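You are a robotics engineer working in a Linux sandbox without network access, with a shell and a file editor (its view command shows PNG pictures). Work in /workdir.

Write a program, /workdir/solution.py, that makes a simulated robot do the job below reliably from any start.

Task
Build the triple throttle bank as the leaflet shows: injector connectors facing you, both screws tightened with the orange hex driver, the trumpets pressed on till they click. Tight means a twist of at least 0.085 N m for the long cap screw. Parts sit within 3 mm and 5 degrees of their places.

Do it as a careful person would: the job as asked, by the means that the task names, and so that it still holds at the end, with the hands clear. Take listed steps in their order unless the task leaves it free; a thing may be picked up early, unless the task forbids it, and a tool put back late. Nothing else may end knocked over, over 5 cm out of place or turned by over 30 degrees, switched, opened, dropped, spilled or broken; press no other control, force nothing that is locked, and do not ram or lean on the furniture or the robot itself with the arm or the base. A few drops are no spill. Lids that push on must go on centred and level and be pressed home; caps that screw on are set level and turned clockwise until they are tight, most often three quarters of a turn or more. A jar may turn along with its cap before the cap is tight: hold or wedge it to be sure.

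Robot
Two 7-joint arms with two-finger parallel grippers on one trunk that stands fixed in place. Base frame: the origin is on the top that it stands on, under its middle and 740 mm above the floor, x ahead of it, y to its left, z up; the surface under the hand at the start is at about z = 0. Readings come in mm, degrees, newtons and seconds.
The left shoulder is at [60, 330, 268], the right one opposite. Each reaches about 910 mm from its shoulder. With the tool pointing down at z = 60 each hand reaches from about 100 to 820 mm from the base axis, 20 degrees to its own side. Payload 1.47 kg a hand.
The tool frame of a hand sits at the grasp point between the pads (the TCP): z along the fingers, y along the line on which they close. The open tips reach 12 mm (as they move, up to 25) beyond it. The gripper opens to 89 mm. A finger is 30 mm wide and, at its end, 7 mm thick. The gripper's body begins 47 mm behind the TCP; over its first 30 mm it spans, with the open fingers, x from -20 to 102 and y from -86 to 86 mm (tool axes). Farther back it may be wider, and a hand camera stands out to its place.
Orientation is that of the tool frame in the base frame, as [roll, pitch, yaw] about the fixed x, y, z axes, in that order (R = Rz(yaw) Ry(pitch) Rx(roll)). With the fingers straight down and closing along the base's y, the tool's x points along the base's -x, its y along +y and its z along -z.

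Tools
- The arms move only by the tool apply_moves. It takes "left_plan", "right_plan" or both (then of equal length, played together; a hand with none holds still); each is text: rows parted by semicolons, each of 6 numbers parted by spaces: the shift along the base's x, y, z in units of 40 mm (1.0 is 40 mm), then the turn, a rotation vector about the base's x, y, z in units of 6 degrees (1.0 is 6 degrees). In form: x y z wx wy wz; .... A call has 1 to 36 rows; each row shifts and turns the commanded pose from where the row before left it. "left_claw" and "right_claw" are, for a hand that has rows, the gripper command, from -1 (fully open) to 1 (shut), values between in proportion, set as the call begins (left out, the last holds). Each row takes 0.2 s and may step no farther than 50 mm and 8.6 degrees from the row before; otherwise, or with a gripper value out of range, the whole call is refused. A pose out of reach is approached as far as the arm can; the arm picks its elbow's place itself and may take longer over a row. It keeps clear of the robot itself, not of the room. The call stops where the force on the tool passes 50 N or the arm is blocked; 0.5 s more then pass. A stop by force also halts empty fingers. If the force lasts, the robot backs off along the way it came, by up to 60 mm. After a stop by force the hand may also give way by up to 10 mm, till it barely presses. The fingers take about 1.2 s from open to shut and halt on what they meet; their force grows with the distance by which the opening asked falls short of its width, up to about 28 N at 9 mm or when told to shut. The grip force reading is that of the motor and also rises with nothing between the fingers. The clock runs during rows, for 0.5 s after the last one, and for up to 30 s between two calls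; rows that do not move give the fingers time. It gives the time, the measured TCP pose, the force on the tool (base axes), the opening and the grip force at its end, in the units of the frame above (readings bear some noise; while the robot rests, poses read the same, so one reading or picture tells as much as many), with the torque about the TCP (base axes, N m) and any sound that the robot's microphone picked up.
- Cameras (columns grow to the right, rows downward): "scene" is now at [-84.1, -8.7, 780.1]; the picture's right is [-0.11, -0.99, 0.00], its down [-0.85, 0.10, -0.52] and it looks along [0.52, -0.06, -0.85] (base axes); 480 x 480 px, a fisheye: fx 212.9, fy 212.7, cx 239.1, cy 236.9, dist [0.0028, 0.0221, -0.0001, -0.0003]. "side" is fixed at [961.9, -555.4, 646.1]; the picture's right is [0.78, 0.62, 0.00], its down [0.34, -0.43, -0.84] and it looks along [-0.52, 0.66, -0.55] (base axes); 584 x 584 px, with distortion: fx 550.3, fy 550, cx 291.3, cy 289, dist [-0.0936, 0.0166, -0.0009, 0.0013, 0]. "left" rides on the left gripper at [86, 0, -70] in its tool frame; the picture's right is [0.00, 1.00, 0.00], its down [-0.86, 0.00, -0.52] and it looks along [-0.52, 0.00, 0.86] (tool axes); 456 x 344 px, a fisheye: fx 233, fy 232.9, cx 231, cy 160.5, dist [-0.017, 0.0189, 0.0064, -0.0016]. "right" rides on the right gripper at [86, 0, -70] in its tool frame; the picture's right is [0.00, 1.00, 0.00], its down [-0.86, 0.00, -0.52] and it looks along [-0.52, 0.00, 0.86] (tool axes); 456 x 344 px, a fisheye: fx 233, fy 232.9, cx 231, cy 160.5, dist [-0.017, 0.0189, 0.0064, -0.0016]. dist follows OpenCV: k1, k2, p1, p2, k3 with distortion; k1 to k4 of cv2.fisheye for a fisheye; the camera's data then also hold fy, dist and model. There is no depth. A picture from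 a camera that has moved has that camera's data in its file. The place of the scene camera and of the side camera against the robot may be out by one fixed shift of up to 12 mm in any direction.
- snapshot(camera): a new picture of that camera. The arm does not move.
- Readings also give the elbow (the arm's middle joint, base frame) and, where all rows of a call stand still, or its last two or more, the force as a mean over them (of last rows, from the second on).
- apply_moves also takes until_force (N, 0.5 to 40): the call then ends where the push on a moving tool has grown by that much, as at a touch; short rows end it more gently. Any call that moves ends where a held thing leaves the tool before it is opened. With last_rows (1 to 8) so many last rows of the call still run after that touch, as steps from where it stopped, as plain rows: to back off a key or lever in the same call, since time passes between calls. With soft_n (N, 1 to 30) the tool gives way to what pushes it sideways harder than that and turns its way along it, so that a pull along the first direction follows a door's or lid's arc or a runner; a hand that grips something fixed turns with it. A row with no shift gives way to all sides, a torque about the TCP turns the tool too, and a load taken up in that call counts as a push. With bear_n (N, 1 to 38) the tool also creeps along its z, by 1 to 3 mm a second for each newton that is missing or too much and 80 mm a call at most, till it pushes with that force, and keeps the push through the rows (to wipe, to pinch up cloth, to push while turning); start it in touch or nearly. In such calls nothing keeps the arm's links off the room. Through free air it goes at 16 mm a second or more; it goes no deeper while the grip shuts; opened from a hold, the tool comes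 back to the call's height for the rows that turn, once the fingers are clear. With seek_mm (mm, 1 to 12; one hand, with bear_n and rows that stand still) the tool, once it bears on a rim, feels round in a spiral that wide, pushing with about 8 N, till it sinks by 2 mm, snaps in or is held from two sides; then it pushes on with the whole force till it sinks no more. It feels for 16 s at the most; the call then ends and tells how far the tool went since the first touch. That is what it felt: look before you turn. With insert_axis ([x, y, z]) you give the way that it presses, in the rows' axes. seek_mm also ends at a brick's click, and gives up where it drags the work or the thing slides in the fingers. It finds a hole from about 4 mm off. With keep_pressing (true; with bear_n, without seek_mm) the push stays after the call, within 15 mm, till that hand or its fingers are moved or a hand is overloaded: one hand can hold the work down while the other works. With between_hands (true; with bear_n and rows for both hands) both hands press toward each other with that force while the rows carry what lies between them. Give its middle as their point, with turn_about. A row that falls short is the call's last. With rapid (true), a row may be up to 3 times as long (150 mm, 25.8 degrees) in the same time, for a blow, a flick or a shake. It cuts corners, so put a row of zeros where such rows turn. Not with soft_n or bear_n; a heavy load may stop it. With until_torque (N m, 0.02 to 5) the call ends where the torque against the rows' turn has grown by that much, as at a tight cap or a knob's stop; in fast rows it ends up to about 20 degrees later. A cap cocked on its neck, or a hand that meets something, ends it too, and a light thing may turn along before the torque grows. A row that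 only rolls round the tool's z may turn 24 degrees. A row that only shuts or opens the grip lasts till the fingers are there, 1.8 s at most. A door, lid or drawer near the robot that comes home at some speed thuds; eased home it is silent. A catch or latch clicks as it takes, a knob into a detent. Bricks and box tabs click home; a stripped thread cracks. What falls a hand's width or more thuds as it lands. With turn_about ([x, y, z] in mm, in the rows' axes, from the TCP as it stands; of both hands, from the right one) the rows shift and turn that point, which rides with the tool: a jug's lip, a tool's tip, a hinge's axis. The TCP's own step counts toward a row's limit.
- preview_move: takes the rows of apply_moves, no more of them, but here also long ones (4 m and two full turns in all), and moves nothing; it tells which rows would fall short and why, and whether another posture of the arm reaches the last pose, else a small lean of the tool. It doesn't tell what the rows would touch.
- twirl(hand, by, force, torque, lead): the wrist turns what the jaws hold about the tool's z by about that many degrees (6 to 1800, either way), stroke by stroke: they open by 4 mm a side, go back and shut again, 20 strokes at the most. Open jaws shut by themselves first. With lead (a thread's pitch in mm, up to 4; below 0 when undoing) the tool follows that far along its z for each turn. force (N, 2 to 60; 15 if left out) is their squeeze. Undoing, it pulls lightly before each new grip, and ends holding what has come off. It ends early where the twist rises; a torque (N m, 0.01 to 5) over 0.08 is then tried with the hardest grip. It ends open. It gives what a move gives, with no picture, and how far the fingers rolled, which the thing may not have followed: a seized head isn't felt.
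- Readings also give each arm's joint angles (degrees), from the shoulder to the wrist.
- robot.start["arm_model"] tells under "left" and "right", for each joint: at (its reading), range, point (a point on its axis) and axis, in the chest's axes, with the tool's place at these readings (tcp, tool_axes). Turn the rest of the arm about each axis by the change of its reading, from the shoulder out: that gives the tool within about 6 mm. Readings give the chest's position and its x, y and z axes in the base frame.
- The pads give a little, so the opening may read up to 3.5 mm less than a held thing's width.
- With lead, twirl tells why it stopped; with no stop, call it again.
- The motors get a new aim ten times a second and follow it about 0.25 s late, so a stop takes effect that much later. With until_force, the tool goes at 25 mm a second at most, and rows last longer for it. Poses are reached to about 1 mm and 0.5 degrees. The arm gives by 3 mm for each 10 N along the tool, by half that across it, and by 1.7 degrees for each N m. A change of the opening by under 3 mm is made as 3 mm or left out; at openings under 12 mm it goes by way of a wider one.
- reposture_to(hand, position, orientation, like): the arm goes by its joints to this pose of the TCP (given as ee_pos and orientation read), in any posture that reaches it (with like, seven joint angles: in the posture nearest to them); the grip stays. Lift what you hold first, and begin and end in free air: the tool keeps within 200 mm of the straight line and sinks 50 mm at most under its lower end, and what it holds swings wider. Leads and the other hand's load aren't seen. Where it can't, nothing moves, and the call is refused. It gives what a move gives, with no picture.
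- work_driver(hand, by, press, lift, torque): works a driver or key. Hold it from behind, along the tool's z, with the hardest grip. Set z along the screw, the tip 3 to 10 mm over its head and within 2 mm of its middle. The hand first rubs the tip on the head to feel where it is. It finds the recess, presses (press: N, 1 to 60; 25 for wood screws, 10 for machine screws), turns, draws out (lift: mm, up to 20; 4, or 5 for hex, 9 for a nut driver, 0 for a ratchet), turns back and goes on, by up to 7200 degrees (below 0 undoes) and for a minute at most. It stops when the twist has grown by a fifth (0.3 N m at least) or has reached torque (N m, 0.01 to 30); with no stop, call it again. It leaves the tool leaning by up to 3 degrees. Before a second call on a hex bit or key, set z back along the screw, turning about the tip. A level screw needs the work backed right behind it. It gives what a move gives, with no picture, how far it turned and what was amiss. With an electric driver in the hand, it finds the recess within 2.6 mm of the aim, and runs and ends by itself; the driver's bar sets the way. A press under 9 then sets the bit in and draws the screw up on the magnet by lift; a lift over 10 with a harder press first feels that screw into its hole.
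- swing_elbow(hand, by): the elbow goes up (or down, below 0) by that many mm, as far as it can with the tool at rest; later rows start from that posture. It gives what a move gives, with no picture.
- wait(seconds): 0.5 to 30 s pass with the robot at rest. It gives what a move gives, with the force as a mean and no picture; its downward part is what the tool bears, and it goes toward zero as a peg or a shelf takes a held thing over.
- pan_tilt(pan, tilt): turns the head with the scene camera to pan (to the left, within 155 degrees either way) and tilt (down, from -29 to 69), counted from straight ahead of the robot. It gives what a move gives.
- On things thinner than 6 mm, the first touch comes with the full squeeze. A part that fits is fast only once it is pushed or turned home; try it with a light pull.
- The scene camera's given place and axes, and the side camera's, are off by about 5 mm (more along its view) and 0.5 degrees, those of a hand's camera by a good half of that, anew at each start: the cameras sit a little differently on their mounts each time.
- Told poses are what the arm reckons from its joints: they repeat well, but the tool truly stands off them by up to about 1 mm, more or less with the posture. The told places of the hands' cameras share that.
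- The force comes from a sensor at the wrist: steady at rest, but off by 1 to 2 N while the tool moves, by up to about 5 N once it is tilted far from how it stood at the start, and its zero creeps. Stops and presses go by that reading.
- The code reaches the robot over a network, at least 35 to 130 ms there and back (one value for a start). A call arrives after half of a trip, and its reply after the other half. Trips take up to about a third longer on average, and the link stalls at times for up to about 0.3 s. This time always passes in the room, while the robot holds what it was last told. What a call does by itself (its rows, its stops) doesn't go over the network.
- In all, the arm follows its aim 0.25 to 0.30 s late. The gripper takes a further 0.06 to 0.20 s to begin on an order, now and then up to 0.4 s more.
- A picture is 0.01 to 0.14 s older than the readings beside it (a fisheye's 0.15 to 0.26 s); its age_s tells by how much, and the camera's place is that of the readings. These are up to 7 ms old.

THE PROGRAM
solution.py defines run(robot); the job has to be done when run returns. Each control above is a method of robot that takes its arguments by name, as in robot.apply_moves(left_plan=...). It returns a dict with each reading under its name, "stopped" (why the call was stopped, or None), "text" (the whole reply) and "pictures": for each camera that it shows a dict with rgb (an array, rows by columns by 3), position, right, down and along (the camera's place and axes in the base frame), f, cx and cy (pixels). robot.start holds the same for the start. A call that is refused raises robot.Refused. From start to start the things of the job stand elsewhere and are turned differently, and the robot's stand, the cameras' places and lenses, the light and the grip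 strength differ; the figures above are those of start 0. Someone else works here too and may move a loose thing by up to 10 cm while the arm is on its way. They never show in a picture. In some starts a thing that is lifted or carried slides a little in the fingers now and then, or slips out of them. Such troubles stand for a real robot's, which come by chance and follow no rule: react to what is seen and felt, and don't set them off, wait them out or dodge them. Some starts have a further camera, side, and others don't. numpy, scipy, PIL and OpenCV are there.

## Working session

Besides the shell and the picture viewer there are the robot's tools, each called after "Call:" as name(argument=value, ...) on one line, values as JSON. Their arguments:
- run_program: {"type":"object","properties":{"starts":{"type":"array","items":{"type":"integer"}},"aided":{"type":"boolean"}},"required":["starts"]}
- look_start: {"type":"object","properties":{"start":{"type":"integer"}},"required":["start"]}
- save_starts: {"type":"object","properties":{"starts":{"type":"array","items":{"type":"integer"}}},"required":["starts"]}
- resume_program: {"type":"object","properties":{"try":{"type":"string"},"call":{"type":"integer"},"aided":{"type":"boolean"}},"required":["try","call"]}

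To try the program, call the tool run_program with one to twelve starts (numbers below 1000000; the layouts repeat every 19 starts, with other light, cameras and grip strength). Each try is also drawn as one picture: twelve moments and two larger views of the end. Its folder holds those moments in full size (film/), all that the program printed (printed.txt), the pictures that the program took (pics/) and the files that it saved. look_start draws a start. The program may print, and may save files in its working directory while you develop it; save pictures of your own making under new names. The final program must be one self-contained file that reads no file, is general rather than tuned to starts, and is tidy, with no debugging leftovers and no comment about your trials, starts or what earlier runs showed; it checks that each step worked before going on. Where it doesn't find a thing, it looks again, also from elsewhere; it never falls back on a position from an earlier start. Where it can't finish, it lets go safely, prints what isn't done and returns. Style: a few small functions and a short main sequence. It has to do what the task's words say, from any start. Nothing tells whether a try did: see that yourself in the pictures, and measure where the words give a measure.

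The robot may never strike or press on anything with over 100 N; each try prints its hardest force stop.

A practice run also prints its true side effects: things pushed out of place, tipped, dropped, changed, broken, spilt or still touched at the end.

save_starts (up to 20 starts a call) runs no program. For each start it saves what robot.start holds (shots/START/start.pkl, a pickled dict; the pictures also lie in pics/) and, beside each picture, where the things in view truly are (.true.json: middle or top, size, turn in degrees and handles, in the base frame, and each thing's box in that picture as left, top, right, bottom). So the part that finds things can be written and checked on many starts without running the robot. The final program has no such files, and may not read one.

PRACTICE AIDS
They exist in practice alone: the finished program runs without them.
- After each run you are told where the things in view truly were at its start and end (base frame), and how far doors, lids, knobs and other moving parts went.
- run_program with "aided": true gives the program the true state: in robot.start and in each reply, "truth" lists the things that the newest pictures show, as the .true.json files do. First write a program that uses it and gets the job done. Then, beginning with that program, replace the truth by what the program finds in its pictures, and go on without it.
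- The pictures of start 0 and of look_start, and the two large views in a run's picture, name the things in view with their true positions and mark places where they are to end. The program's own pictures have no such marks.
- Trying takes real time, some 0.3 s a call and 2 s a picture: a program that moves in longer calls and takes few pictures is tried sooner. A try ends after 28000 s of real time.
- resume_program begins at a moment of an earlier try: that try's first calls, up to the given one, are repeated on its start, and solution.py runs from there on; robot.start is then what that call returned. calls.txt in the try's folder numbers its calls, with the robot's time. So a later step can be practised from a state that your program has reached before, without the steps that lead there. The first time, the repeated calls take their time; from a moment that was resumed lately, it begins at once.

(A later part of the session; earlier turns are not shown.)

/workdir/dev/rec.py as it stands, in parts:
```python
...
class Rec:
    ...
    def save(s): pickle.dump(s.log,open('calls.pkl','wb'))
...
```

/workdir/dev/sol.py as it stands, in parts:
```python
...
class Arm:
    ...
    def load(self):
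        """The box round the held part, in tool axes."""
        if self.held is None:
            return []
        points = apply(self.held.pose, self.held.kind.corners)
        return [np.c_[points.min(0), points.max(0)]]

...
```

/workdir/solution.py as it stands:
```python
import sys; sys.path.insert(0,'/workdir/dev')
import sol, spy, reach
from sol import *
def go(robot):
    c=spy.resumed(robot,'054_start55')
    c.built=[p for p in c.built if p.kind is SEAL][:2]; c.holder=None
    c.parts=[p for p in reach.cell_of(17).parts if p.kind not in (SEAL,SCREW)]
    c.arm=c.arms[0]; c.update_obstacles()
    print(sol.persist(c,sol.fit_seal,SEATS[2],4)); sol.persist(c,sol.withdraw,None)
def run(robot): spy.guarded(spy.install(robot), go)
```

Call:
resume_program(try="053_start55", call=201, aided=true)

```text
start 55: the program ran to its end; ended at 520 s after 168 calls; force stops 0; side effects: none; picture: runs/055_start55/film.png
truly, at the start (base frame, mm): seat seal middle [455.0, -286.0, 6.0], turned 106.0 degrees; rail injector middle [542.0, -291.0, 34.0], turned 165.0 degrees; seat seal middle [233.0, -431.0, 6.0], turned 128.0 degrees; rail injector middle [598.0, -384.0, 34.0], turned 153.0 degrees; seat seal middle [258.0, -260.0, 6.0], turned 35.0 degrees; rail injector middle [422.0, -505.0, 34.0], turned -162.0 degrees; rail spacer middle [326.0, -87.0, 15.0], turned 3.0 degrees; rail spacer middle [636.0, -231.0, 15.0], turned 65.0 degrees; fuel rail middle [585.0, 6.0, 16.0], turned -90.0 degrees; long cap screw middle [490.0, 203.0, 30.0], turned 90.0 degrees; long cap screw middle [490.0, 247.0, 30.0], turned 90.0 degrees; intake trumpet middle [437.0, 487.0, 23.0], turned -67.0 degrees; intake trumpet middle [579.0, 238.0, 23.0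], turned 122.0 degrees; intake trumpet middle [427.0, 372.0, 23.0], turned 51.0 degrees; triple bank leaflet middle [171.0, 11.0, 133.0], turned 92.0 degrees; large hex driver middle [570.0, 325.0, 80.0], turned 90.0 degrees
truly, at the end (base frame, mm): seat seal middle [450.0, -105.0, 52.0], turned 106.0 degrees; rail injector middle [542.0, -291.0, 34.0], turned 165.0 degrees; seat seal middle [450.0, -25.0, 52.0], turned 140.0 degrees; rail injector middle [598.0, -384.0, 34.0], turned 153.0 degrees; seat seal middle [450.0, 55.0, 51.0], turned -28.0 degrees; rail injector middle [422.0, -505.0, 34.0], turned -162.0 degrees; rail spacer middle [326.0, -87.0, 15.0], turned 3.0 degrees; rail spacer middle [636.0, -231.0, 15.0], turned 65.0 degrees; fuel rail middle [585.0, 6.0, 16.0], turned -90.0 degrees; long cap screw middle [490.0, 203.0, 30.0], turned 90.0 degrees; long cap screw middle [490.0, 247.0, 30.0], turned 90.0 degrees; intake trumpet middle [437.0, 487.0, 23.0], turned -67.0 degrees; intake trumpet middle [579.0, 238.0, 23.0], turned 122.0 degrees; intake trumpet middle [427.0, 372.0, 23.0], turned 51.0 degrees; large hex driver middle [570.0, 325.0, 80.0], turned 90.0 degrees
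Trouble: the seal slipped out of the fingers.
True
```

```bash
cd /workdir; cp dev/sol.py solution.py; cd dev; grep -v "= fit_part\|^ *#[0-9]* look *$" ../runs/055_start55/trace.txt | cut -c1-170 | sed -n '1,135p'
```

```text
> fetch  seal
  #1 278s repos r [489.7 -0.8 210.5 h0.1] F [ 0.2 -0.1 -0.6] w 31.2  
  #4 281s repos r [360.0 -1.0 210.4 h0.1] F [ 0.3 -0.2 -0.6] w 31.2  
  #7 284s repos r [489.1 -149.0 210.4 h0.1] F [-0.1  0.2  0. ] w 31.2  
  #10 288s repos r [360.7 -150.0 209.9 h0.1] F [-0.1 -0.1 -0.2] w 31.2  
  #13 293s repos r [619.4 -0.5 209.8 h0.1] F [-0.2 -0.2 -0.4] w 31.2  
  #16 296s repos r [619.7 -150.9 210.7 h0.2] F [-0.1  0.4 -0.4] w 31.2  
  #19 300s repos r [490.3 -299.7 210.2 h0.0] F [ 0.   0.2 -0.4] w 31.2  
  #22 304s repos r [360.4 -300.0 210.5 h-0.1] F [-0.3  0.3 -0.4] w 31.2  
  #25 308s repos r [620.0 -300.8 209.5 h0.1] F [-0.1  0.4 -0.3] w 31.2  
  #28 312s repos r [490.7 -449.2 209.6 h0.0] F [-0.2  0.2 -0.2] w 31.2  
  #31 316s repos r [360.7 -449.7 210.1 h-0.1] F [-0.1  0.1 -0.2] w 31.2  
  > sight right seal[163.6 -226.4 -0.0 h0.0] s0.44 0
  < sight seal[163.7 -226.4 -0.0 h0.0] s0.44
  > plan_grasp right seal[163.7 -226.4 -0.0 h0.0] s0.44
  < plan_grasp (None False)
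  > draw_out right seal[163.7 -226.4 -0.0 h0.0] s0.44
    #36 323s apply r [360.8 -450.3 210.2 h-0.1] F [-0.1  0.2 -0.2] w 0.0 {'right_claw': 1.0} 
    #37 327s repos r [172.5 -234.6 123.2 h135.0 t55.3] F [ 1.2 -1.3 -0.1] w 0.0  
    #38 330s apply r [172.9 -235.1 63.9 h135.0 t55.3] F [ 1.7 -1.2  0. ] w 0.0 {'until_force': 8} 
    #39 331s apply r [171.7 -234.4 62.8 h134.9 t55.2] F [ 1.5 -1.5 -0.1] w 0.0 {'until_force': 8} 
    #40 332s apply r [171.7 -234.3 62.9 h134.9 t55.3] F [ 1.7 -1.5  0. ] w 0.0 {'until_force': 8} 
    #41 333s apply r [172.7 -235.1 62.6 h134.9 t55.3] F [ 1.5 -1.5  0. ] w 0.0 {'until_force': 8} 
    #42 334s apply r [172.6 -234.1 63.4 h135.0 t55.2] F [ 1.7 -1.4 -0.2] w 0.0 {'until_force': 8} 
    #43 341s apply r [172.3 -234.3 32.5 h134.9 t55.2] F [ 1.5 -1.2  0.3] w 0.0 {'until_force': 3} {'stopped': "stopped in row 33 (right hand): the force on the tool chang
    #44 342s apply r [172.4 -234.3 31.4 h135.1 t55.2] F [ 1.2 -1.4  2.6] w 0.0  
    #45 345s apply r [202.8 -252.0 31.9 h135.1 t55.4] F [-1.8  0.4  4.5] w 0.0 {'until_force': 12} 
    #46 348s apply r [204.5 -253.1 115.4 h135.2 t54.9] F [ 1.4 -1.4 -0.2] w 0.0  
  > sight right seal[179.9 -235.8 -0.0 h0.0] s0.44 1
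    #47 352s repos r [218.1 -230.5 147.2 h7.9 t24.0] F [ 1.1  0.3 -0.6] w 0.0  
    #49 look TRUE seal [197.0, -244.0, 6.0] y-14.0 t0
  < sight seal[197.3 -244.8 -0.0 h0.0] s0.73
  > plan_grasp right seal[197.3 -244.8 -0.0 h0.0] s0.73
  < plan_grasp ([10.1 -5.8 31.1 h-30.0 t30.0] False)
  > close_in right seal[197.3 -244.8 -0.0 h0.0] s0.73 [10.1 -5.8 31.1 h-30.0 t30.0]
    #50 357s apply r [218.1 -230.5 147.2 h8.0 t24.0] F [ 1.   0.5 -0.7] w 34.1 {'right_claw': 0.2359550561797753} 
    #51 358s repos r [207.9 -251.1 112.4 h-30.1 t30.4] F [ 0.8 -0.3 -0.1] w 34.1  
    #53 look TRUE seal [197.0, -244.0, 6.0] y-14.0 t0
    #54 363s apply r [206.4 -251.1 49.1 h-29.9 t30.3] F [ 1.  -0.1 -0.1] w 34.1 {'until_force': 8} 
    #55 363s apply r [207.7 -250.8 49.1 h-29.9 t30.3] F [ 0.8 -0.4 -0.4] w 34.1 {'until_force': 8} 
    #57 look TRUE seal [197.0, -244.0, 6.0] y-14.0 t0
  < close_in seal[197.5 -244.9 -0.0 h0.0] s1.00
  > take right seal[197.5 -244.9 -0.0 h0.0] s1.00 [10.1 -5.8 31.1 h-30.0 t30.0]
    #58 366s apply r [207.6 -251.0 31.4 h-29.9 t30.3] F [ 0.9 -0.2  0. ] w 34.1 {'until_force': 8} 
    #59 368s apply r [207.6 -251.1 31.4 h-29.9 t30.3] F [ 1.  -0.4  0.4] w 21.1 {'right_claw': 0.5393258426966292} 
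    #61 look TRUE seal [197.0, -244.0, 6.0] y-15.0 t0
    #62 370s apply r [207.4 -251.1 41.9 h-29.9 t30.2] F [ 0.9 -0.3 -0.5] w 21.1  
    > check_hold right
      #65 HELD seal err(tool) [32.5  1.7 73.8] tilt 0 dyaw  w 20.0
      ! check_hold the seal slipped out of the fingers
    REFUSED apply_moves {'right_plan': '0.00000 0.00000 0.35000 0.00000 0.00000 0.00000;0.00000 0.00000 0.35000 0.00000 0.00000 0.00000;0.00000 0.00000 0.35000 0.00000 0.
    ! take the seal slipped out of the fingers
  ! fetch the seal slipped out of the fingers
PRINT Trouble: the seal slipped out of the fingers.
> recover 
> fetch  seal
  #66 375s repos r [361.5 -300.8 210.3 h0.1 t0.4] F [-0.3  0.1 -0.1] w 20.0  
  #69 378s repos r [360.3 -149.9 209.5 h0.0] F [-0.3  0.2 -0.8] w 20.0  
  #72 381s repos r [360.0 -450.7 210.6 h-0.1] F [-0.5  0.3 -0.3] w 20.0  
  > sight right seal[187.5 -241.5 -0.0 h0.0] s0.48 0
    #75 384s repos r [225.6 -238.2 147.2 h4.6 t23.9] F [ 1.1  0.5 -0.5] w 20.0  
  < sight seal[188.0 -243.2 -0.0 h-0.0] s0.71
  > plan_grasp right seal[188.0 -243.2 -0.0 h-0.0] s0.71
  < plan_grasp (None False)
  > draw_out right seal[188.0 -243.2 -0.0 h-0.0] s0.71
    #78 390s apply r [225.4 -238.3 147.1 h4.6 t23.9] F [ 1.1  0.2 -0.5] w 0.0 {'right_claw': 1.0} 
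    #79 391s repos r [192.1 -247.3 125.1 h-45.3 t42.0] F [ 1.  -1.1 -0.6] w 0.0  
    #80 394s apply r [192.6 -247.4 65.5 h-45.0 t41.9] F [ 1.  -0.8 -0.5] w 0.0 {'until_force': 8} 
    #81 395s apply r [192.6 -247.4 65.6 h-45.0 t41.9] F [ 0.9 -0.8 -0.4] w 0.0 {'until_force': 8} 
    #82 396s apply r [192.3 -246.5 64.5 h-45.0 t41.9] F [ 1.  -1.  -0.3] w 0.0 {'until_force': 8} 
    #83 397s apply r [191.3 -246.7 64.5 h-45.0 t41.9] F [ 0.9 -1.  -0.3] w 0.0 {'until_force': 8} 
    #84 398s apply r [192.7 -247.4 65.6 h-45.0 t41.9] F [ 1.  -1.3 -0.2] w 0.0 {'until_force': 8} 
    #85 405s apply r [192.0 -247.3 33.0 h-45.0 t41.9] F [ 1.3 -0.9  0.3] w 0.0 {'until_force': 3} {'stopped': "stopped in row 35 (right hand): the force on the tool chang
    #86 406s apply r [192.1 -246.7 32.4 h-44.9 t42.1] F [-0.5 -0.6  6.5] w 0.0  
    #87 408s apply r [199.6 -249.0 32.3 h-44.9 t42.4] F [ 0.5 -1.4  3.5] w 0.0 {'until_force': 12} {'stopped': "stopped in row 6 (right hand): the force on the tool chang
    #88 411s apply r [199.2 -249.2 115.7 h-45.0 t42.1] F [ 1.5 -0.9 -0.6] w 0.0  
  > sight right seal[206.1 -248.0 -0.0 h-0.0] s0.71 1
    #89 412s repos r [216.3 -248.8 152.5 h-0.9 t12.1] F [ 0.5  0.3 -0.8] w 0.0  
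  < sight seal[187.6 -255.8 -0.0 h-0.0] s0.71
  > plan_grasp right seal[187.6 -255.8 -0.0 h-0.0] s0.71
  < plan_grasp ([10.1 -5.8 31.1 h-30.0 t30.0] False)
  > close_in right seal[187.6 -255.8 -0.0 h-0.0] s0.71 [10.1 -5.8 31.1 h-30.0 t30.0]
    #92 417s apply r [216.1 -247.9 152.3 h-0.8 t12.0] F [ 0.6  0.1 -0.7] w 34.1 {'right_claw': 0.2359550561797753} 
    #93 419s repos r [198.4 -262.4 112.0 h-29.9 t30.1] F [ 1.  -0.3 -0.5] w 34.1  
    #95 look TRUE seal [187.0, -255.0, 6.0] y-26.0 t0
    #96 423s apply r [196.8 -261.9 50.4 h-29.8 t30.0] F [ 0.6 -0.5 -0.4] w 34.1 {'until_force': 8} 
    #97 424s apply r [197.8 -261.5 50.5 h-29.8 t29.9] F [ 0.7 -0.2 -0.3] w 34.1 {'until_force': 8} 
    #99 look TRUE seal [187.0, -255.0, 6.0] y-26.0 t0
  < close_in seal[187.8 -256.0 -0.0 h-0.0] s1.00
  > take right seal[187.8 -256.0 -0.0 h-0.0] s1.00 [10.1 -5.8 31.1 h-30.0 t30.0]
    #100 427s apply r [197.5 -262.6 30.5 h-29.8 t29.9] F [ 0.9 -0.4 -0.5] w 34.1 {'until_force': 8} 
    #101 428s apply r [197.3 -261.2 31.5 h-29.8 t29.9] F [ 1.  -0.4 -0.8] w 34.1 {'until_force': 8} 
    #102 429s apply r [197.2 -261.3 31.4 h-29.8 t29.9] F [ 0.8 -0.3 -0.7] w 34.1 {'until_force': 8} 
    #103 430s apply r [198.5 -262.3 31.3 h-29.8 t29.9] F [ 0.8 -0.5 -0.6] w 34.1 {'until_force': 8} 
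    #104 430s apply r [198.5 -262.2 31.4 h-29.8 t29.9] F [ 1.  -0.4 -0.7] w 34.1 {'until_force': 8} 
    #105 432s apply r [198.0 -262.0 31.3 h-29.8 t29.9] F [ 1.2 -0.1  0.7] w 21.6 {'right_claw': 0.5393258426966292} 
    #107 look TRUE seal [188.0, -255.0, 6.0] y-27.0 t1
    #108 434s apply r [198.0 -262.0 40.2 h-29.8 t29.9] F [ 0.9 -0.3 -0.7] w 21.6  
    #109 436s apply r [197.5 -262.1 110.3 h-30.0 t30.0] F [ 1.  -0.6 -1.2] w 21.6  
  > put_back right
    > resting_place right
    < resting_place seal[520.0 -480.0 0.0 h0.0] s1.00
    #110 440s repos r [383.9 -370.1 154.9 h-39.1 t35.7] F [ 0.8 -1.  -0.5] w 21.6  
    #111 442s repos r [530.9 -487.1 111.0 h-29.5 t29.9] F [ 0.5 -0.8 -0.9] w 21.6  
    > check_hold right
      #113 HELD seal err(tool) [ 0.7 -1.4 -0.3] tilt 1 dyaw  w 21.6
      SLIDE red [-0.1 -0.   0.3] tilt 0.0 s0.93
    < check_hold 
    #114 447s apply r [530.7 -487.3 45.8 h-29.6 t29.8] F [ 0.9 -0.9 -0.7] w 21.6 {'until_force': 5} 
    #115 450s apply r [530.8 -487.1 31.5 h-29.6 t29.8] F [ 0.8 -0.8 -0.2] w 21.6 {'until_force': 3} {'stopped': "stopped in row 16 (right hand): the force on the tool cha
    > let_go right 85
      #116 452s apply r [530.8 -487.0 31.4 h-29.6 t29.8] F [ 1.  -0.6 -0.7] w 30.4 {'right_claw': 0.3033707865168539} 
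      #117 455s apply r [531.1 -487.0 116.0 h-29.6 t29.8] F [ 0.9 -0.4 -1. ] w 30.4  
  > sight right seal[520.0 -480.0 0.0 h0.0] s1.00 0
    #118 457s repos r [501.0 -473.7 150.6 h-17.9] F [ 0.2  0.4 -0.8] w 30.4  
    #120 look TRUE seal [521.0, -479.0, 6.0] y-26.0 t0
  < sight seal[520.7 -480.5 -0.0 h0.0] s0.73
  > plan_grasp right seal[520.7 -480.5 -0.0 h0.0] s0.73
  < plan_grasp ([-0.0 0.0 28.5 h-15.0] True)
  > close_in right seal[520.7 -480.5 -0.0 h0.0] s0.73 [-0.0 0.0 28.5 h-15.0]
    #121 460s apply r [501.2 -474.0 150.7 h-17.9] F [ 0.3  0.4 -0.9] w 33.7 {'right_claw': 0.2359550561797753} 
    #122 461s repos r [521.4 -481.2 110.0 h-14.9] F [-0.1  0.2 -1.1] w 33.7  
    #124 look TRUE seal [521.0, -479.0, 6.0] y-26.0 t0
    #125 466s apply r [520.9 -480.8 47.1 h-14.9] F [-0.3  0.  -1.1] w 33.7 {'until_force': 8} 
    #127 look TRUE seal [521.0, -479.0, 6.0] y-26.0 t0
  < close_in seal[521.1 -480.7 -0.0 h0.0] s1.00
  > take right seal[521.1 -480.7 -0.0 h0.0] s1.00 [-0.0 0.0 28.5 h-15.0]
    #128 469s apply r [521.3 -480.7 28.1 h-14.9] F [ 0.  -0.1 -1.1] w 33.7 {'until_force': 8} 
    #129 470s apply r [521.4 -480.8 28.3 h-14.9] F [ 0.3  0.  -0.8] w 21.6 {'right_claw': 0.5393258426966292} 
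    #131 look TRUE seal [521.0, -479.0, 6.0] y-27.0 t0
    #132 473s apply r [521.2 -481.0 38.4 h-14.9] F [ 0.2  0.3 -1.2] w 21.6  
    #133 474s apply r [520.7 -481.0 108.8 h-14.9] F [ 0.3  0.1 -1.4] w 21.6  
< fetch right
> offer right [0.0 80.0 48.0 h0.0] 3
  #134 476s repos r [521.2 -481.0 150.2 h-14.9] F [ 0.1  0.1 -1.1] w 21.6  
```

```bash
cd /workdir; md5sum solution.py dev/sol.py
```

```text
70393d22f1914758bca3d8f72b9acd68  solution.py
70393d22f1914758bca3d8f72b9acd68  dev/sol.py
```

Call:
run_program(starts=[56,57,58,59,60,61,62,63,64,65])

```text
start 56: the program ran to its end; ended at 1523 s after 887 calls; force stops 0; side effects: none; picture: runs/056_start56/film.png
truly, at the start (base frame, mm): seat seal middle [480.0, -355.0, 6.0], turned -117.0 degrees; rail injector middle [268.0, -324.0, 34.0], turned 56.0 degrees; seat seal middle [510.0, -78.0, 6.0], turned 61.0 degrees; rail injector middle [487.0, -129.0, 34.0], turned -80.0 degrees; seat seal middle [542.0, 5.0, 6.0], turned 107.0 degrees; rail injector middle [562.0, -125.0, 34.0], turned -136.0 degrees; rail spacer middle [649.0, -146.0, 15.0], turned 131.0 degrees; rail spacer middle [343.0, 38.0, 15.0], turned -61.0 degrees; fuel rail middle [549.0, 165.0, 16.0], turned -54.0 degrees; long cap screw middle [490.0, 303.0, 30.0], turned 90.0 degrees; long cap screw middle [490.0, 347.0, 30.0], turned 90.0 degrees; intake trumpet middle [445.0, 444.0, 23.0], turned -143.0 degrees; intake trumpet middle [355.0, 378.0, 23.0], turned -76.0 degrees; intake trumpet middle [266.0, 402.0, 23.0], turned -162.0 degrees; large hex driver middle [570.0, 425.0, 80.0], turned 90.0 degrees; triple bank leaflet middle [195.0, 65.0, 133.0], turned 91.0 degrees
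truly, at the end (base frame, mm): seat seal middle [450.0, -5.0, 51.0], turned -118.0 degrees; rail injector middle [457.0, 155.0, 69.0], turned 89.0 degrees; seat seal middle [450.0, 75.0, 51.0], turned 16.0 degrees; rail injector middle [457.0, -5.0, 69.0], turned 90.0 degrees; seat seal middle [450.0, 155.0, 51.0], turned 135.0 degrees; rail injector middle [457.0, 75.0, 69.0], turned 89.0 degrees; rail spacer middle [475.0, 35.0, 75.0], turned 116.0 degrees; rail spacer middle [475.0, 115.0, 75.0], turned -2.0 degrees; fuel rail middle [462.0, 87.0, 106.0], turned 90.0 degrees; long cap screw middle [475.0, 115.0, 76.0], turned 75.0 degrees; long cap screw middle [475.0, 35.0, 76.0], turned 74.0 degrees; intake trumpet middle [400.0, -5.0, 98.0], turned -158.0 degrees; intake trumpet middle [400.0, 75.0, 98.0], turned -76.0 degrees; intake trumpet middle [400.0, 155.0, 98.0], turned -177.0 degrees; large hex driver middle [571.0, 425.0, 80.0], turned 92.0 degrees

start 57: the program ran to its end; ended at 1862 s after 1571 calls; force stops 0; side effects: none; picture: runs/056_start57/film.png
truly, at the start (base frame, mm): seat seal middle [520.0, -141.0, 6.0], turned 170.0 degrees; rail injector middle [486.0, -298.0, 34.0], turned 125.0 degrees; seat seal middle [526.0, -53.0, 6.0], turned -125.0 degrees; rail injector middle [448.0, -90.0, 34.0], turned 101.0 degrees; seat seal middle [607.0, -121.0, 6.0], turned 161.0 degrees; rail injector middle [300.0, -252.0, 34.0], turned -69.0 degrees; rail spacer middle [560.0, 48.0, 15.0], turned -28.0 degrees; rail spacer middle [385.0, -102.0, 15.0], turned -65.0 degrees; fuel rail middle [617.0, 83.0, 16.0], turned 91.0 degrees; long cap screw middle [490.0, 303.0, 30.0], turned 90.0 degrees; long cap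 screw middle [490.0, 347.0, 30.0], turned 90.0 degrees; intake trumpet middle [409.0, 280.0, 23.0], turned 95.0 degrees; intake trumpet middle [471.0, 534.0, 23.0], turned 142.0 degrees; intake trumpet middle [527.0, 221.0, 23.0], turned -44.0 degrees; triple bank leaflet middle [227.0, 3.0, 133.0], turned 83.0 degrees; large hex driver middle [570.0, 425.0, 80.0], turned 90.0 degrees
truly, at the end (base frame, mm): seat seal middle [450.0, -5.0, 52.0], turned 153.0 degrees; rail injector middle [457.0, 156.0, 69.0], turned 100.0 degrees; seat seal middle [450.0, 75.0, 51.0], turned -128.0 degrees; rail injector middle [456.0, -5.0, 70.0], turned 93.0 degrees; seat seal middle [450.0, 155.0, 51.0], turned 143.0 degrees; rail injector middle [457.0, 74.0, 69.0], turned 83.0 degrees; rail spacer middle [475.0, 35.0, 75.0], turned 2.0 degrees; rail spacer middle [476.0, 115.0, 75.0], turned -163.0 degrees; fuel rail middle [461.0, 87.0, 106.0], turned 89.0 degrees; long cap screw middle [475.0, 35.0, 82.0], turned 90.0 degrees; long cap screw middle [468.0, 352.0, 33.0], turned -66.0 degrees; intake trumpet middle [409.0, 280.0, 23.0], turned 95.0 degrees; intake trumpet middle [471.0, 534.0, 23.0], turned 142.0 degrees; intake trumpet middle [527.0, 221.0, 23.0], turned -44.0 degrees; large hex driver middle [570.0, 425.0, 80.0], turned 90.0 degrees
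Trouble: the screw does not go in.
Trouble: the screw was missed.
Trouble: no screw was found.
Trouble: no screw was found.
Trouble: no screw was found.
Trouble: no screw was found.
Trouble: no screw was found.
Trouble: no screw was found.
Trouble: no screw was found.
Trouble: no screw was found.
Trouble: no screw was found.
Trouble: no screw was found.
Not done: putting the screws in, tightening the screws, putting the driver back, setting the connectors straight, the trumpets

start 58: the program ran to its end; ended at 1600 s after 916 calls; force stops 0; side effects: none; picture: runs/056_start58/film.png
truly, at the start (base frame, mm): seat seal middle [559.0, -392.0, 6.0], turned -163.0 degrees; rail injector middle [199.0, -340.0, 34.0], turned -175.0 degrees; seat seal middle [447.0, -214.0, 6.0], turned -64.0 degrees; rail injector middle [353.0, -325.0, 34.0], turned 162.0 degrees; seat seal middle [554.0, -96.0, 6.0], turned -162.0 degrees; rail injector middle [529.0, -513.0, 34.0], turned 79.0 degrees; rail spacer middle [588.0, -13.0, 15.0], turned 142.0 degrees; rail spacer middle [437.0, -439.0, 15.0], turned 24.0 degrees; fuel rail middle [497.0, 147.0, 16.0], turned 176.0 degrees; long cap screw middle [490.0, 203.0, 30.0], turned 90.0 degrees; long cap screw middle [490.0, 247.0, 30.0], turned 90.0 degrees; intake trumpet middle [333.0, -104.0, 23.0], turned 3.0 degrees; intake trumpet middle [405.0, 250.0, 23.0], turned -159.0 degrees; intake trumpet middle [241.0, 312.0, 23.0], turned 142.0 degrees; large hex driver middle [570.0, 325.0, 80.0], turned 90.0 degrees; triple bank leaflet middle [162.0, -16.0, 133.0], turned 89.0 degrees
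truly, at the end (base frame, mm): seat seal middle [450.0, -105.0, 51.0], turned -163.0 degrees; rail injector middle [457.0, 55.0, 69.0], turned 91.0 degrees; seat seal middle [450.0, 55.0, 51.0], turned -135.0 degrees; rail injector middle [457.0, -25.0, 69.0], turned 91.0 degrees; seat seal middle [450.0, -25.0, 51.0], turned 167.0 degrees; rail injector middle [457.0, -105.0, 69.0], turned 90.0 degrees; rail spacer middle [475.0, -65.0, 75.0], turned 111.0 degrees; rail spacer middle [475.0, 15.0, 75.0], turned 38.0 degrees; fuel rail middle [462.0, -13.0, 106.0], turned 90.0 degrees; long cap screw middle [475.0, -65.0, 76.0], turned 78.0 degrees; long cap screw middle [475.0, 15.0, 76.0], turned 71.0 degrees; intake trumpet middle [400.0, -25.0, 98.0], turned -177.0 degrees; intake trumpet middle [400.0, -105.0, 98.0], turned -145.0 degrees; intake trumpet middle [400.0, 55.0, 98.0], turned 127.0 degrees; large hex driver middle [571.0, 325.0, 80.0], turned 90.0 degrees

start 59: the program ran to its end; ended at 1805 s after 1493 calls; force stops 0; side effects: none; picture: runs/056_start59/film.png
truly, at the start (base frame, mm): seat seal middle [481.0, -207.0, 6.0], turned 26.0 degrees; rail injector middle [482.0, -442.0, 34.0], turned 102.0 degrees; seat seal middle [616.0, -122.0, 6.0], turned -103.0 degrees; rail injector middle [610.0, -223.0, 34.0], turned 153.0 degrees; seat seal middle [221.0, -348.0, 6.0], turned -172.0 degrees; rail injector middle [299.0, -462.0, 34.0], turned -89.0 degrees; rail spacer middle [581.0, -294.0, 15.0], turned 137.0 degrees; rail spacer middle [526.0, -110.0, 15.0], turned 101.0 degrees; fuel rail middle [604.0, 64.0, 16.0], turned 94.0 degrees; long cap screw middle [490.0, 203.0, 30.0], turned 90.0 degrees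; long cap screw middle [490.0, 247.0, 30.0], turned 90.0 degrees; intake trumpet middle [426.0, 152.0, 23.0], turned -34.0 degrees; intake trumpet middle [285.0, 290.0, 23.0], turned 53.0 degrees; intake trumpet middle [390.0, 268.0, 23.0], turned 78.0 degrees; large hex driver middle [570.0, 325.0, 80.0], turned 90.0 degrees; triple bank leaflet middle [228.0, -74.0, 133.0], turned 97.0 degrees
truly, at the end (base frame, mm): seat seal middle [450.0, -25.0, 51.0], turned -78.0 degrees; rail injector middle [457.0, 54.0, 69.0], turned 84.0 degrees; seat seal middle [450.0, -105.0, 52.0], turned -119.0 degrees; rail injector middle [457.0, -24.0, 69.0], turned 102.0 degrees; seat seal middle [450.0, 55.0, 51.0], turned 174.0 degrees; rail injector middle [456.0, -105.0, 70.0], turned 91.0 degrees; rail spacer middle [475.0, 15.0, 75.0], turned 138.0 degrees; rail spacer middle [475.0, -65.0, 75.0], turned 88.0 degrees; fuel rail middle [461.0, -13.0, 106.0], turned 89.0 degrees; long cap screw middle [475.0, -65.0, 82.0], turned 103.0 degrees; long cap screw middle [456.0, 247.0, 20.0], turned 79.0 degrees; intake trumpet middle [426.0, 152.0, 23.0], turned -34.0 degrees; intake trumpet middle [285.0, 290.0, 23.0], turned 53.0 degrees; intake trumpet middle [390.0, 268.0, 23.0], turned 78.0 degrees; large hex driver middle [570.0, 325.0, 80.0], turned 90.0 degrees
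Trouble: the screw does not go in.
Trouble: the screw was missed.
Trouble: the screw was missed.
Trouble: no screw was found.
Trouble: no screw was found.
Trouble: no screw was found.
Trouble: no screw was found.
Trouble: no screw was found.
Trouble: no screw was found.
Trouble: no screw was found.
Trouble: no screw was found.
Trouble: the screw was missed.
Not done: putting the screws in, tightening the screws, putting the driver back, setting the connectors straight, the trumpets

start 60: the program ran to its end; ended at 1487 s after 810 calls; force stops 0; side effects: none; picture: runs/056_start60/film.png
truly, at the start (base frame, mm): seat seal middle [451.0, -241.0, 6.0], turned 105.0 degrees; rail injector middle [497.0, -150.0, 34.0], turned -72.0 degrees; seat seal middle [587.0, -240.0, 6.0], turned 65.0 degrees; rail injector middle [539.0, -432.0, 34.0], turned -89.0 degrees; seat seal middle [345.0, -168.0, 6.0], turned -84.0 degrees; rail injector middle [538.0, -200.0, 34.0], turned 153.0 degrees; rail spacer middle [505.0, 16.0, 15.0], turned -158.0 degrees; rail spacer middle [457.0, -200.0, 15.0], turned 83.0 degrees; fuel rail middle [593.0, 4.0, 16.0], turned 101.0 degrees; long cap screw middle [490.0, 203.0, 30.0], turned 90.0 degrees; long cap screw middle [490.0, 247.0, 30.0], turned 90.0 degrees; intake trumpet middle [480.0, 342.0, 23.0], turned -141.0 degrees; intake trumpet middle [315.0, 335.0, 23.0], turned -102.0 degrees; intake trumpet middle [569.0, 184.0, 23.0], turned -147.0 degrees; large hex driver middle [570.0, 325.0, 80.0], turned 90.0 degrees; triple bank leaflet middle [195.0, 41.0, 133.0], turned 97.0 degrees
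truly, at the end (base frame, mm): seat seal middle [450.0, -25.0, 51.0], turned 44.0 degrees; rail injector middle [457.0, -25.0, 69.0], turned 91.0 degrees; seat seal middle [450.0, -105.0, 51.0], turned 64.0 degrees; rail injector middle [457.0, 55.0, 69.0], turned 91.0 degrees; seat seal middle [450.0, 55.0, 51.0], turned -116.0 degrees; rail injector middle [457.0, -105.0, 69.0], turned 91.0 degrees; rail spacer middle [475.0, 15.0, 75.0], turned -143.0 degrees; rail spacer middle [475.0, -65.0, 75.0], turned 86.0 degrees; fuel rail middle [462.0, -13.0, 106.0], turned 90.0 degrees; long cap screw middle [475.0, -65.0, 76.0], turned 85.0 degrees; long cap screw middle [475.0, 15.0, 76.0], turned 69.0 degrees; intake trumpet middle [400.0, -25.0, 98.0], turned -171.0 degrees; intake trumpet middle [400.0, 55.0, 98.0], turned -104.0 degrees; intake trumpet middle [400.0, -105.0, 98.0], turned -134.0 degrees; large hex driver middle [568.0, 325.0, 80.0], turned 90.0 degrees

start 61: the program ran to its end; ended at 900 s after 739 calls; force stops 0; side effects: bank seal3 on the floor; picture: runs/056_start61/film.png
truly, at the start (base frame, mm): seat seal middle [599.0, -99.0, 6.0], turned 42.0 degrees; rail injector middle [447.0, -211.0, 34.0], turned 135.0 degrees; seat seal middle [575.0, -480.0, 6.0], turned 2.0 degrees; rail injector middle [333.0, -167.0, 34.0], turned 47.0 degrees; seat seal middle [566.0, -172.0, 6.0], turned -50.0 degrees; rail injector middle [476.0, -459.0, 34.0], turned 70.0 degrees; rail spacer middle [542.0, -32.0, 15.0], turned -157.0 degrees; rail spacer middle [526.0, -317.0, 15.0], turned -35.0 degrees; fuel rail middle [574.0, 114.0, 16.0], turned 88.0 degrees; long cap screw middle [490.0, 203.0, 30.0], turned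 90.0 degrees; long cap screw middle [490.0, 247.0, 30.0], turned 90.0 degrees; intake trumpet middle [372.0, 252.0, 23.0], turned -99.0 degrees; intake trumpet middle [563.0, 434.0, 23.0], turned -134.0 degrees; intake trumpet middle [424.0, 331.0, 23.0], turned -167.0 degrees; large hex driver middle [570.0, 325.0, 80.0], turned 90.0 degrees; triple bank leaflet middle [185.0, -23.0, 133.0], turned 88.0 degrees
truly, at the end (base frame, mm): seat seal middle [450.0, -25.0, 53.0], turned 40.0 degrees; rail injector middle [447.0, -211.0, 34.0], turned 135.0 degrees; seat seal middle [449.0, -105.0, 51.0], turned 32.0 degrees; rail injector middle [333.0, -167.0, 34.0], turned 47.0 degrees; seat seal middle [5606.0, -87.0, -727.0], turned 177.0 degrees; rail injector middle [476.0, -459.0, 34.0], turned 70.0 degrees; rail spacer middle [542.0, -32.0, 15.0], turned -157.0 degrees; rail spacer middle [526.0, -317.0, 15.0], turned -35.0 degrees; fuel rail middle [574.0, 114.0, 16.0], turned 88.0 degrees; long cap screw middle [490.0, 203.0, 30.0], turned 90.0 degrees; long cap screw middle [490.0, 247.0, 30.0], turned 90.0 degrees; intake trumpet middle [372.0, 252.0, 23.0], turned -99.0 degrees; intake trumpet middle [563.0, 434.0, 23.0], turned -134.0 degrees; intake trumpet middle [424.0, 331.0, 23.0], turned -167.0 degrees; large hex driver middle [570.0, 325.0, 80.0], turned 90.0 degrees
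Trouble: the seal is not in its place.
Trouble: no seal was found.
Trouble: no seal was found.
Trouble: no seal was found.
Trouble: no seal was found.
Trouble: no seal was found.
Trouble: no seal was found.
Trouble: no seal was found.
Trouble: no seal was found.
Trouble: no seal was found.
Not done: the seals, making room round the rail, the injectors, the spacers, the rail, putting the screws in, tightening the screws, putting the driver back, setting the connectors straight, the trumpets

start 62: the program ran to its end; ended at 1363 s after 857 calls; force stops 0; side effects: none; picture: runs/056_start62/film.png
truly, at the start (base frame, mm): seat seal middle [506.0, -397.0, 6.0], turned -49.0 degrees; rail injector middle [281.0, -400.0, 34.0], turned -73.0 degrees; seat seal middle [351.0, -201.0, 6.0], turned -155.0 degrees; rail injector middle [624.0, -197.0, 34.0], turned 44.0 degrees; seat seal middle [464.0, -216.0, 6.0], turned 120.0 degrees; rail injector middle [641.0, -274.0, 34.0], turned 45.0 degrees; rail spacer middle [350.0, -127.0, 15.0], turned -24.0 degrees; rail spacer middle [566.0, -124.0, 15.0], turned -37.0 degrees; fuel rail middle [577.0, 118.0, 16.0], turned 89.0 degrees; long cap screw middle [490.0, 203.0, 30.0], turned 90.0 degrees; long cap screw middle [490.0, 247.0, 30.0], turned 90.0 degrees; intake trumpet middle [374.0, 207.0, 23.0], turned 112.0 degrees; intake trumpet middle [507.0, 426.0, 23.0], turned -104.0 degrees; intake trumpet middle [289.0, 310.0, 23.0], turned -126.0 degrees; large hex driver middle [570.0, 325.0, 80.0], turned 90.0 degrees; triple bank leaflet middle [189.0, -32.0, 133.0], turned 94.0 degrees
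truly, at the end (base frame, mm): seat seal middle [450.0, -105.0, 51.0], turned -62.0 degrees; rail injector middle [457.0, -25.0, 69.0], turned 91.0 degrees; seat seal middle [450.0, 55.0, 51.0], turned 160.0 degrees; rail injector middle [457.0, 55.0, 69.0], turned 90.0 degrees; seat seal middle [450.0, -25.0, 51.0], turned 105.0 degrees; rail injector middle [457.0, -105.0, 69.0], turned 90.0 degrees; rail spacer middle [475.0, -65.0, 75.0], turned -25.0 degrees; rail spacer middle [475.0, 15.0, 75.0], turned -52.0 degrees; fuel rail middle [462.0, -13.0, 106.0], turned 90.0 degrees; long cap screw middle [475.0, -65.0, 76.0], turned 86.0 degrees; long cap screw middle [475.0, 15.0, 76.0], turned 73.0 degrees; intake trumpet middle [400.0, -105.0, 98.0], turned 127.0 degrees; intake trumpet middle [400.0, -25.0, 98.0], turned -104.0 degrees; intake trumpet middle [400.0, 55.0, 98.0], turned -141.0 degrees; large hex driver middle [571.0, 325.0, 80.0], turned 92.0 degrees

start 63: the program ran to its end; ended at 1319 s after 825 calls; force stops 0; side effects: none; picture: runs/056_start63/film.png
truly, at the start (base frame, mm): seat seal middle [489.0, -345.0, 6.0], turned 34.0 degrees; rail injector middle [546.0, -466.0, 34.0], turned -48.0 degrees; seat seal middle [334.0, -172.0, 6.0], turned 129.0 degrees; rail injector middle [544.0, -289.0, 34.0], turned -82.0 degrees; seat seal middle [512.0, -155.0, 6.0], turned -81.0 degrees; rail injector middle [235.0, -394.0, 34.0], turned 27.0 degrees; rail spacer middle [630.0, -274.0, 15.0], turned 156.0 degrees; rail spacer middle [628.0, -543.0, 15.0], turned 171.0 degrees; fuel rail middle [593.0, -117.0, 16.0], turned 84.0 degrees; long cap screw middle [490.0, 103.0, 30.0], turned 90.0 degrees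; long cap screw middle [490.0, 147.0, 30.0], turned 90.0 degrees; intake trumpet middle [415.0, 50.0, 23.0], turned 82.0 degrees; intake trumpet middle [580.0, 66.0, 23.0], turned 73.0 degrees; intake trumpet middle [391.0, 228.0, 23.0], turned 62.0 degrees; large hex driver middle [570.0, 225.0, 80.0], turned 90.0 degrees; triple bank leaflet middle [169.0, -34.0, 133.0], turned 94.0 degrees
truly, at the end (base frame, mm): seat seal middle [450.0, -125.0, 51.0], turned 19.0 degrees; rail injector middle [457.0, -125.0, 69.0], turned 90.0 degrees; seat seal middle [450.0, -45.0, 51.0], turned 116.0 degrees; rail injector middle [458.0, -205.0, 69.0], turned 90.0 degrees; seat seal middle [450.0, -205.0, 51.0], turned -93.0 degrees; rail injector middle [458.0, -45.0, 69.0], turned 89.0 degrees; rail spacer middle [475.0, -165.0, 75.0], turned 156.0 degrees; rail spacer middle [475.0, -85.0, 75.0], turned 170.0 degrees; fuel rail middle [463.0, -113.0, 106.0], turned 90.0 degrees; long cap screw middle [475.0, -85.0, 76.0], turned 96.0 degrees; long cap screw middle [475.0, -165.0, 76.0], turned 78.0 degrees; intake trumpet middle [400.0, -125.0, 98.0], turned 171.0 degrees; intake trumpet middle [400.0, -205.0, 98.0], turned 88.0 degrees; intake trumpet middle [400.0, -45.0, 98.0], turned 76.0 degrees; large hex driver middle [570.0, 225.0, 80.0], turned 89.0 degrees

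start 64: the program ran to its end; ended at 2023 s after 1266 calls; force stops 0; side effects: none; picture: runs/056_start64/film.png
truly, at the start (base frame, mm): seat seal middle [610.0, -118.0, 6.0], turned 53.0 degrees; rail injector middle [300.0, -322.0, 34.0], turned 9.0 degrees; seat seal middle [488.0, -360.0, 6.0], turned -12.0 degrees; rail injector middle [545.0, -303.0, 34.0], turned 119.0 degrees; seat seal middle [617.0, 49.0, 6.0], turned 19.0 degrees; rail injector middle [442.0, -244.0, 34.0], turned 71.0 degrees; rail spacer middle [487.0, -278.0, 15.0], turned 38.0 degrees; rail spacer middle [316.0, -110.0, 15.0], turned 173.0 degrees; fuel rail middle [532.0, -44.0, 16.0], turned 83.0 degrees; long cap screw middle [490.0, 203.0, 30.0], turned 90.0 degrees; long cap screw middle [490.0, 247.0, 30.0], turned 90.0 degrees; intake trumpet middle [384.0, 202.0, 23.0], turned 22.0 degrees; intake trumpet middle [276.0, 266.0, 23.0], turned 45.0 degrees; intake trumpet middle [267.0, 416.0, 23.0], turned -137.0 degrees; large hex driver middle [570.0, 325.0, 80.0], turned 90.0 degrees; triple bank leaflet middle [175.0, -36.0, 133.0], turned 86.0 degrees
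truly, at the end (base frame, mm): seat seal middle [450.0, -105.0, 51.0], turned 42.0 degrees; rail injector middle [457.0, -25.0, 69.0], turned 89.0 degrees; seat seal middle [450.0, 55.0, 51.0], turned -13.0 degrees; rail injector middle [458.0, 55.0, 69.0], turned 90.0 degrees; seat seal middle [450.0, -25.0, 51.0], turned 40.0 degrees; rail injector middle [457.0, -105.0, 69.0], turned 91.0 degrees; rail spacer middle [475.0, -65.0, 75.0], turned 38.0 degrees; rail spacer middle [475.0, 15.0, 75.0], turned 160.0 degrees; fuel rail middle [462.0, -13.0, 106.0], turned 90.0 degrees; long cap screw middle [475.0, 15.0, 76.0], turned 86.0 degrees; long cap screw middle [475.0, -65.0, 76.0], turned 77.0 degrees; intake trumpet middle [400.0, -105.0, 98.0], turned 37.0 degrees; intake trumpet middle [400.0, 55.0, 98.0], turned 30.0 degrees; intake trumpet middle [400.0, -25.0, 98.0], turned -152.0 degrees; large hex driver middle [570.0, 324.0, 80.0], turned 89.0 degrees
Trouble: the injector is not in its place.
Trouble: the driver has slid askew in the fingers.
Trouble: the driver does not go in.

start 65: the program ran to its end; ended at 1537 s after 855 calls; force stops 0; side effects: none; picture: runs/056_start65/film.png
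truly, at the start (base frame, mm): seat seal middle [600.0, -117.0, 6.0], turned -31.0 degrees; rail injector middle [468.0, -214.0, 34.0], turned -9.0 degrees; seat seal middle [332.0, -153.0, 6.0], turned 15.0 degrees; rail injector middle [524.0, -292.0, 34.0], turned 92.0 degrees; seat seal middle [538.0, -72.0, 6.0], turned -99.0 degrees; rail injector middle [601.0, -179.0, 34.0], turned -108.0 degrees; rail spacer middle [587.0, -322.0, 15.0], turned 154.0 degrees; rail spacer middle [511.0, -185.0, 15.0], turned 2.0 degrees; fuel rail middle [532.0, 108.0, 16.0], turned 81.0 degrees; long cap screw middle [490.0, 303.0, 30.0], turned 90.0 degrees; long cap screw middle [490.0, 347.0, 30.0], turned 90.0 degrees; intake trumpet middle [566.0, 286.0, 23.0], turned -76.0 degrees; intake trumpet middle [273.0, 294.0, 23.0], turned 13.0 degrees; intake trumpet middle [432.0, 419.0, 23.0], turned 160.0 degrees; triple bank leaflet middle [180.0, 32.0, 133.0], turned 90.0 degrees; large hex driver middle [570.0, 425.0, 80.0], turned 90.0 degrees
truly, at the end (base frame, mm): seat seal middle [450.0, -5.0, 51.0], turned -106.0 degrees; rail injector middle [457.0, 75.0, 69.0], turned 90.0 degrees; seat seal middle [450.0, 155.0, 51.0], turned 15.0 degrees; rail injector middle [457.0, 155.0, 69.0], turned 88.0 degrees; seat seal middle [450.0, 75.0, 51.0], turned -115.0 degrees; rail injector middle [457.0, -5.0, 69.0], turned 90.0 degrees; rail spacer middle [475.0, 35.0, 75.0], turned 154.0 degrees; rail spacer middle [489.0, 66.0, 19.0], turned 13.0 degrees; fuel rail middle [462.0, 87.0, 106.0], turned 91.0 degrees; long cap screw middle [475.0, 35.0, 76.0], turned 71.0 degrees; long cap screw middle [475.0, 115.0, 76.0], turned 179.0 degrees; intake trumpet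 middle [400.0, -5.0, 98.0], turned -76.0 degrees; intake trumpet middle [400.0, 155.0, 98.0], turned -2.0 degrees; intake trumpet middle [400.0, 75.0, 98.0], turned 144.0 degrees; large hex driver middle [568.0, 425.0, 80.0], turned 91.0 degrees
```

```bash
cd /workdir; cat > dev/pm.py <<'E'
"""montage of a run's pictures: pm.py RUN first count [out] [cols]"""
import sys,glob,re
from PIL import Image, ImageDraw
d=glob.glob(f'/workdir/runs/{sys.argv[1]}*')[0]
fs=sorted((int(f.split('/')[-1].split('_')[0]),f) for f in glob.glob(d+'/pics/*.png'))
if ',' in sys.argv[2]: want=set(map(int,sys.argv[2].split(','))); fs=[x for x in fs if x[0] in want]
else: fs=[x for x in fs if x[0]>=int(sys.argv[2])][:int(sys.argv[3])]
cols=int(sys.argv[5]) if len(sys.argv)>5 else 4; sc=float(sys.argv[6]) if len(sys.argv)>6 else 1
W,H=int(456*sc),int(344*sc)
M=Image.new('RGB',(W*cols,H*-(-len(fs)//cols)))
for k,(i,f) in enumerate(fs):
    im=Image.open(f).convert('RGB').resize((W,H),Image.BICUBIC); ImageDraw.Draw(im).text((5,5),str(i),fill='yellow'); M.paste(im,((k%cols)*W,(k//cols)*H))
M.save('/workdir/my/'+(sys.argv[4] if len(sys.argv)>4 else 'pm')+'.png')
E
cat > dev/pl.py <<'E'
"""list a run's pictures with camera place: pl.py RUN from to"""
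import sys,glob,json,numpy as np
d=glob.glob(f'/workdir/runs/{sys.argv[1]}*')[0]
for i,f in sorted((int(f.split('/')[-1].split('_')[0]),f) for f in glob.glob(d+'/pics/*.json')):
    if int(sys.argv[2])<=i<=int(sys.argv[3]) and i:
        j=json.load(open(f)); R=np.array([j['right'],j['down'],j['along']]).T
        M=np.array([[0,1,0],[-0.856,0,-0.517],[-0.517,0,0.856]]).T; T=R@M.T; p=np.array(j['position'])-T@[86.2,0,-70]
        print(f"{i}{f.split('_')[-1][0]}({p[0]:.0f},{p[1]:.0f},{p[2]:.0f})",end=' ')
print()
E
python3 dev/pl.py 056_start57 480 900; python3 dev/pl.py 056_start59 480 900;  python3 dev/pl.py 056_start61 60 330; python3 dev/pl.py 056_start65 380 720
```

```text
484l(489,327,120) 487l(489,327,119) 490l(490,327,119) 494l(498,348,113) 498l(498,347,91) 503l(497,347,71) 509l(483,34,180) 669l(499,347,164) 684l(497,347,114) 691l(501,347,90) 699l(498,303,113) 702l(497,303,90) 714l(497,303,71) 720l(483,34,180) 751l(483,35,163) 755l(502,347,113) 759l(490,327,119) 762l(490,327,119) 765l(490,327,120) 770r(387,-224,121) 773r(387,-224,120) 776r(387,-224,120) 779r(360,-150,210) 782r(360,-300,210) 786r(490,-150,210) 789r(490,-299,210) 792r(360,-1,210) 795r(361,-450,211) 798r(620,-150,210) 801r(621,-299,211) 804r(490,-1,210) 807r(491,-450,211) 810r(620,-2,210) 813r(620,-450,210) 817l(361,151,209) 820l(492,150,209) 823l(620,150,209) 827l(361,300,210) 830l(490,301,209) 833l(620,300,209) 836l(361,449,209) 839l(489,450,209) 842l(620,450,209) 848l(489,327,120) 851l(489,327,119) 854l(490,327,119) 859r(387,-225,120) 862r(387,-224,120) 866r(387,-224,120) 869r(360,-150,210) 872r(360,-299,210) 875r(489,-151,210) 878r(489,-301,210) 881r(359,-2,210) 884r(360,-451,210) 887r(619,-152,210) 890r(620,-300,210) 893r(490,-1,210) 896r(491,-451,210) 899r(620,-1,210) 
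482l(574,63,171) 486l(592,53,110) 489l(592,51,67) 495l(592,52,43) 501l(449,-25,164) 512l(449,-26,170) 517l(488,225,120) 520l(488,225,120) 523l(488,225,120) 527l(495,247,113) 530l(495,247,90) 540l(495,247,71) 546l(481,-65,180) 697l(496,246,163) 714l(495,248,114) 718l(493,246,90) 732l(495,202,114) 735l(495,201,89) 747l(494,202,70) 754l(480,-65,179) 780l(480,-63,163) 784l(491,247,113) 787l(491,247,90) 802l(492,245,113) 806l(488,225,120) 809l(488,225,120) 812l(488,226,120) 817r(385,-327,119) 820r(386,-327,120) 823r(385,-327,120) 826r(361,-301,210) 829r(490,-301,210) 832r(360,-450,210) 835r(490,-451,210) 838r(361,-151,210) 841r(489,-151,210) 845r(620,-300,210) 848r(620,-449,210) 851r(620,-152,211) 854r(361,-1,210) 857r(490,-1,210) 860r(619,0,210) 864l(360,151,210) 867l(490,151,210) 870l(620,151,210) 873l(360,301,210) 876l(489,301,210) 879l(619,301,209) 882l(360,450,209) 885l(490,451,210) 889l(619,451,210) 895l(488,226,120) 898l(488,225,119) 
62l(425,-59,161) 66l(388,64,118) 71r(556,-475,151) 76r(576,-480,110) 79r(576,-480,47) 84r(576,-480,29) 95r(451,-104,98) 102r(451,-105,114) 107r(451,-104,129) 128r(450,-105,115) 131r(582,-106,152) 136r(601,-98,110) 139r(600,-98,47) 148r(600,-98,29) 155r(450,-23,98) 163r(452,-24,114) 166r(548,-177,151) 171r(567,-171,111) 176r(566,-171,47) 181r(567,-172,28) 186r(545,-106,106) 188r(545,-107,106) 191r(491,-149,210) 195r(621,-150,211) 198r(491,0,210) 201r(621,0,210) 205r(361,-150,211) 208r(490,-298,210) 211r(620,-300,210) 215r(361,-0,210) 218r(361,-298,210) 221r(490,-449,210) 225r(620,-449,210) 228r(361,-449,210) 232l(490,151,210) 236l(618,150,210) 239l(360,150,209) 242l(489,299,210) 246l(619,300,210) 249l(360,300,210) 252l(489,449,210) 255l(618,450,210) 259l(360,450,209) 262l(360,450,209) 265l(488,450,209) 268l(360,299,209) 271l(488,301,209) 275l(619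,450,210) 278l(358,150,209) 281l(619,299,210) 284l(489,151,209) 288l(619,150,209) 292r(362,-0,210) 295r(491,1,210) 298r(621,1,210) 302r(361,-149,210) 305r(490,-149,210) 308r(620,-149,210) 311r(360,-300,210) 314r(490,-300,210) 318r(621,-300,210) 321r(361,-449,210) 324r(491,-449,211) 327r(621,-450,210) 330r(621,-450,210) 
382r(518,-292,123) 390r(518,-293,103) 395r(518,-292,80) 404r(450,156,155) 411r(450,155,155) 414r(569,-320,169) 418r(589,-321,110) 421r(589,-321,65) 432r(589,-322,39) 439r(477,36,123) 445r(476,36,137) 449r(494,-190,169) 453r(512,-184,110) 457r(512,-185,65) 461r(512,-185,38) 469r(475,116,122) 479r(475,115,136) 483l(590,157,171) 487l(609,150,109) 490l(610,150,68) 501l(609,150,42) 507l(450,73,164) 513l(448,74,170) 519l(488,325,119) 522l(487,325,120) 525l(488,326,119) 529l(496,302,113) 536l(496,303,90) 544l(495,302,71) 551l(480,33,181) 557l(481,35,163) 561l(496,346,113) 567l(495,346,90) 576l(495,346,71) 582l(481,114,179) 590l(481,116,164) 593l(549,419,293) 598l(569,425,209) 605l(569,424,190) 610l(569,424,118) 617l(474,35,291) 641l(474,114,291) 655l(475,114,291) 684l(568,424,222) 699l(478,-5,147) 709l(479,-5,158) 713l(477,74,147) 
```

```bash
cd /workdir; python3 dev/pm.py 056_start57 498,503,509,669,684,691,714,720,751,755,759,762 0 pm57; python3 dev/pm.py 056_start59 530,540,546,697,714,718,747,754,780,784,802,809 0 pm59
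```

```text
(no output)
```

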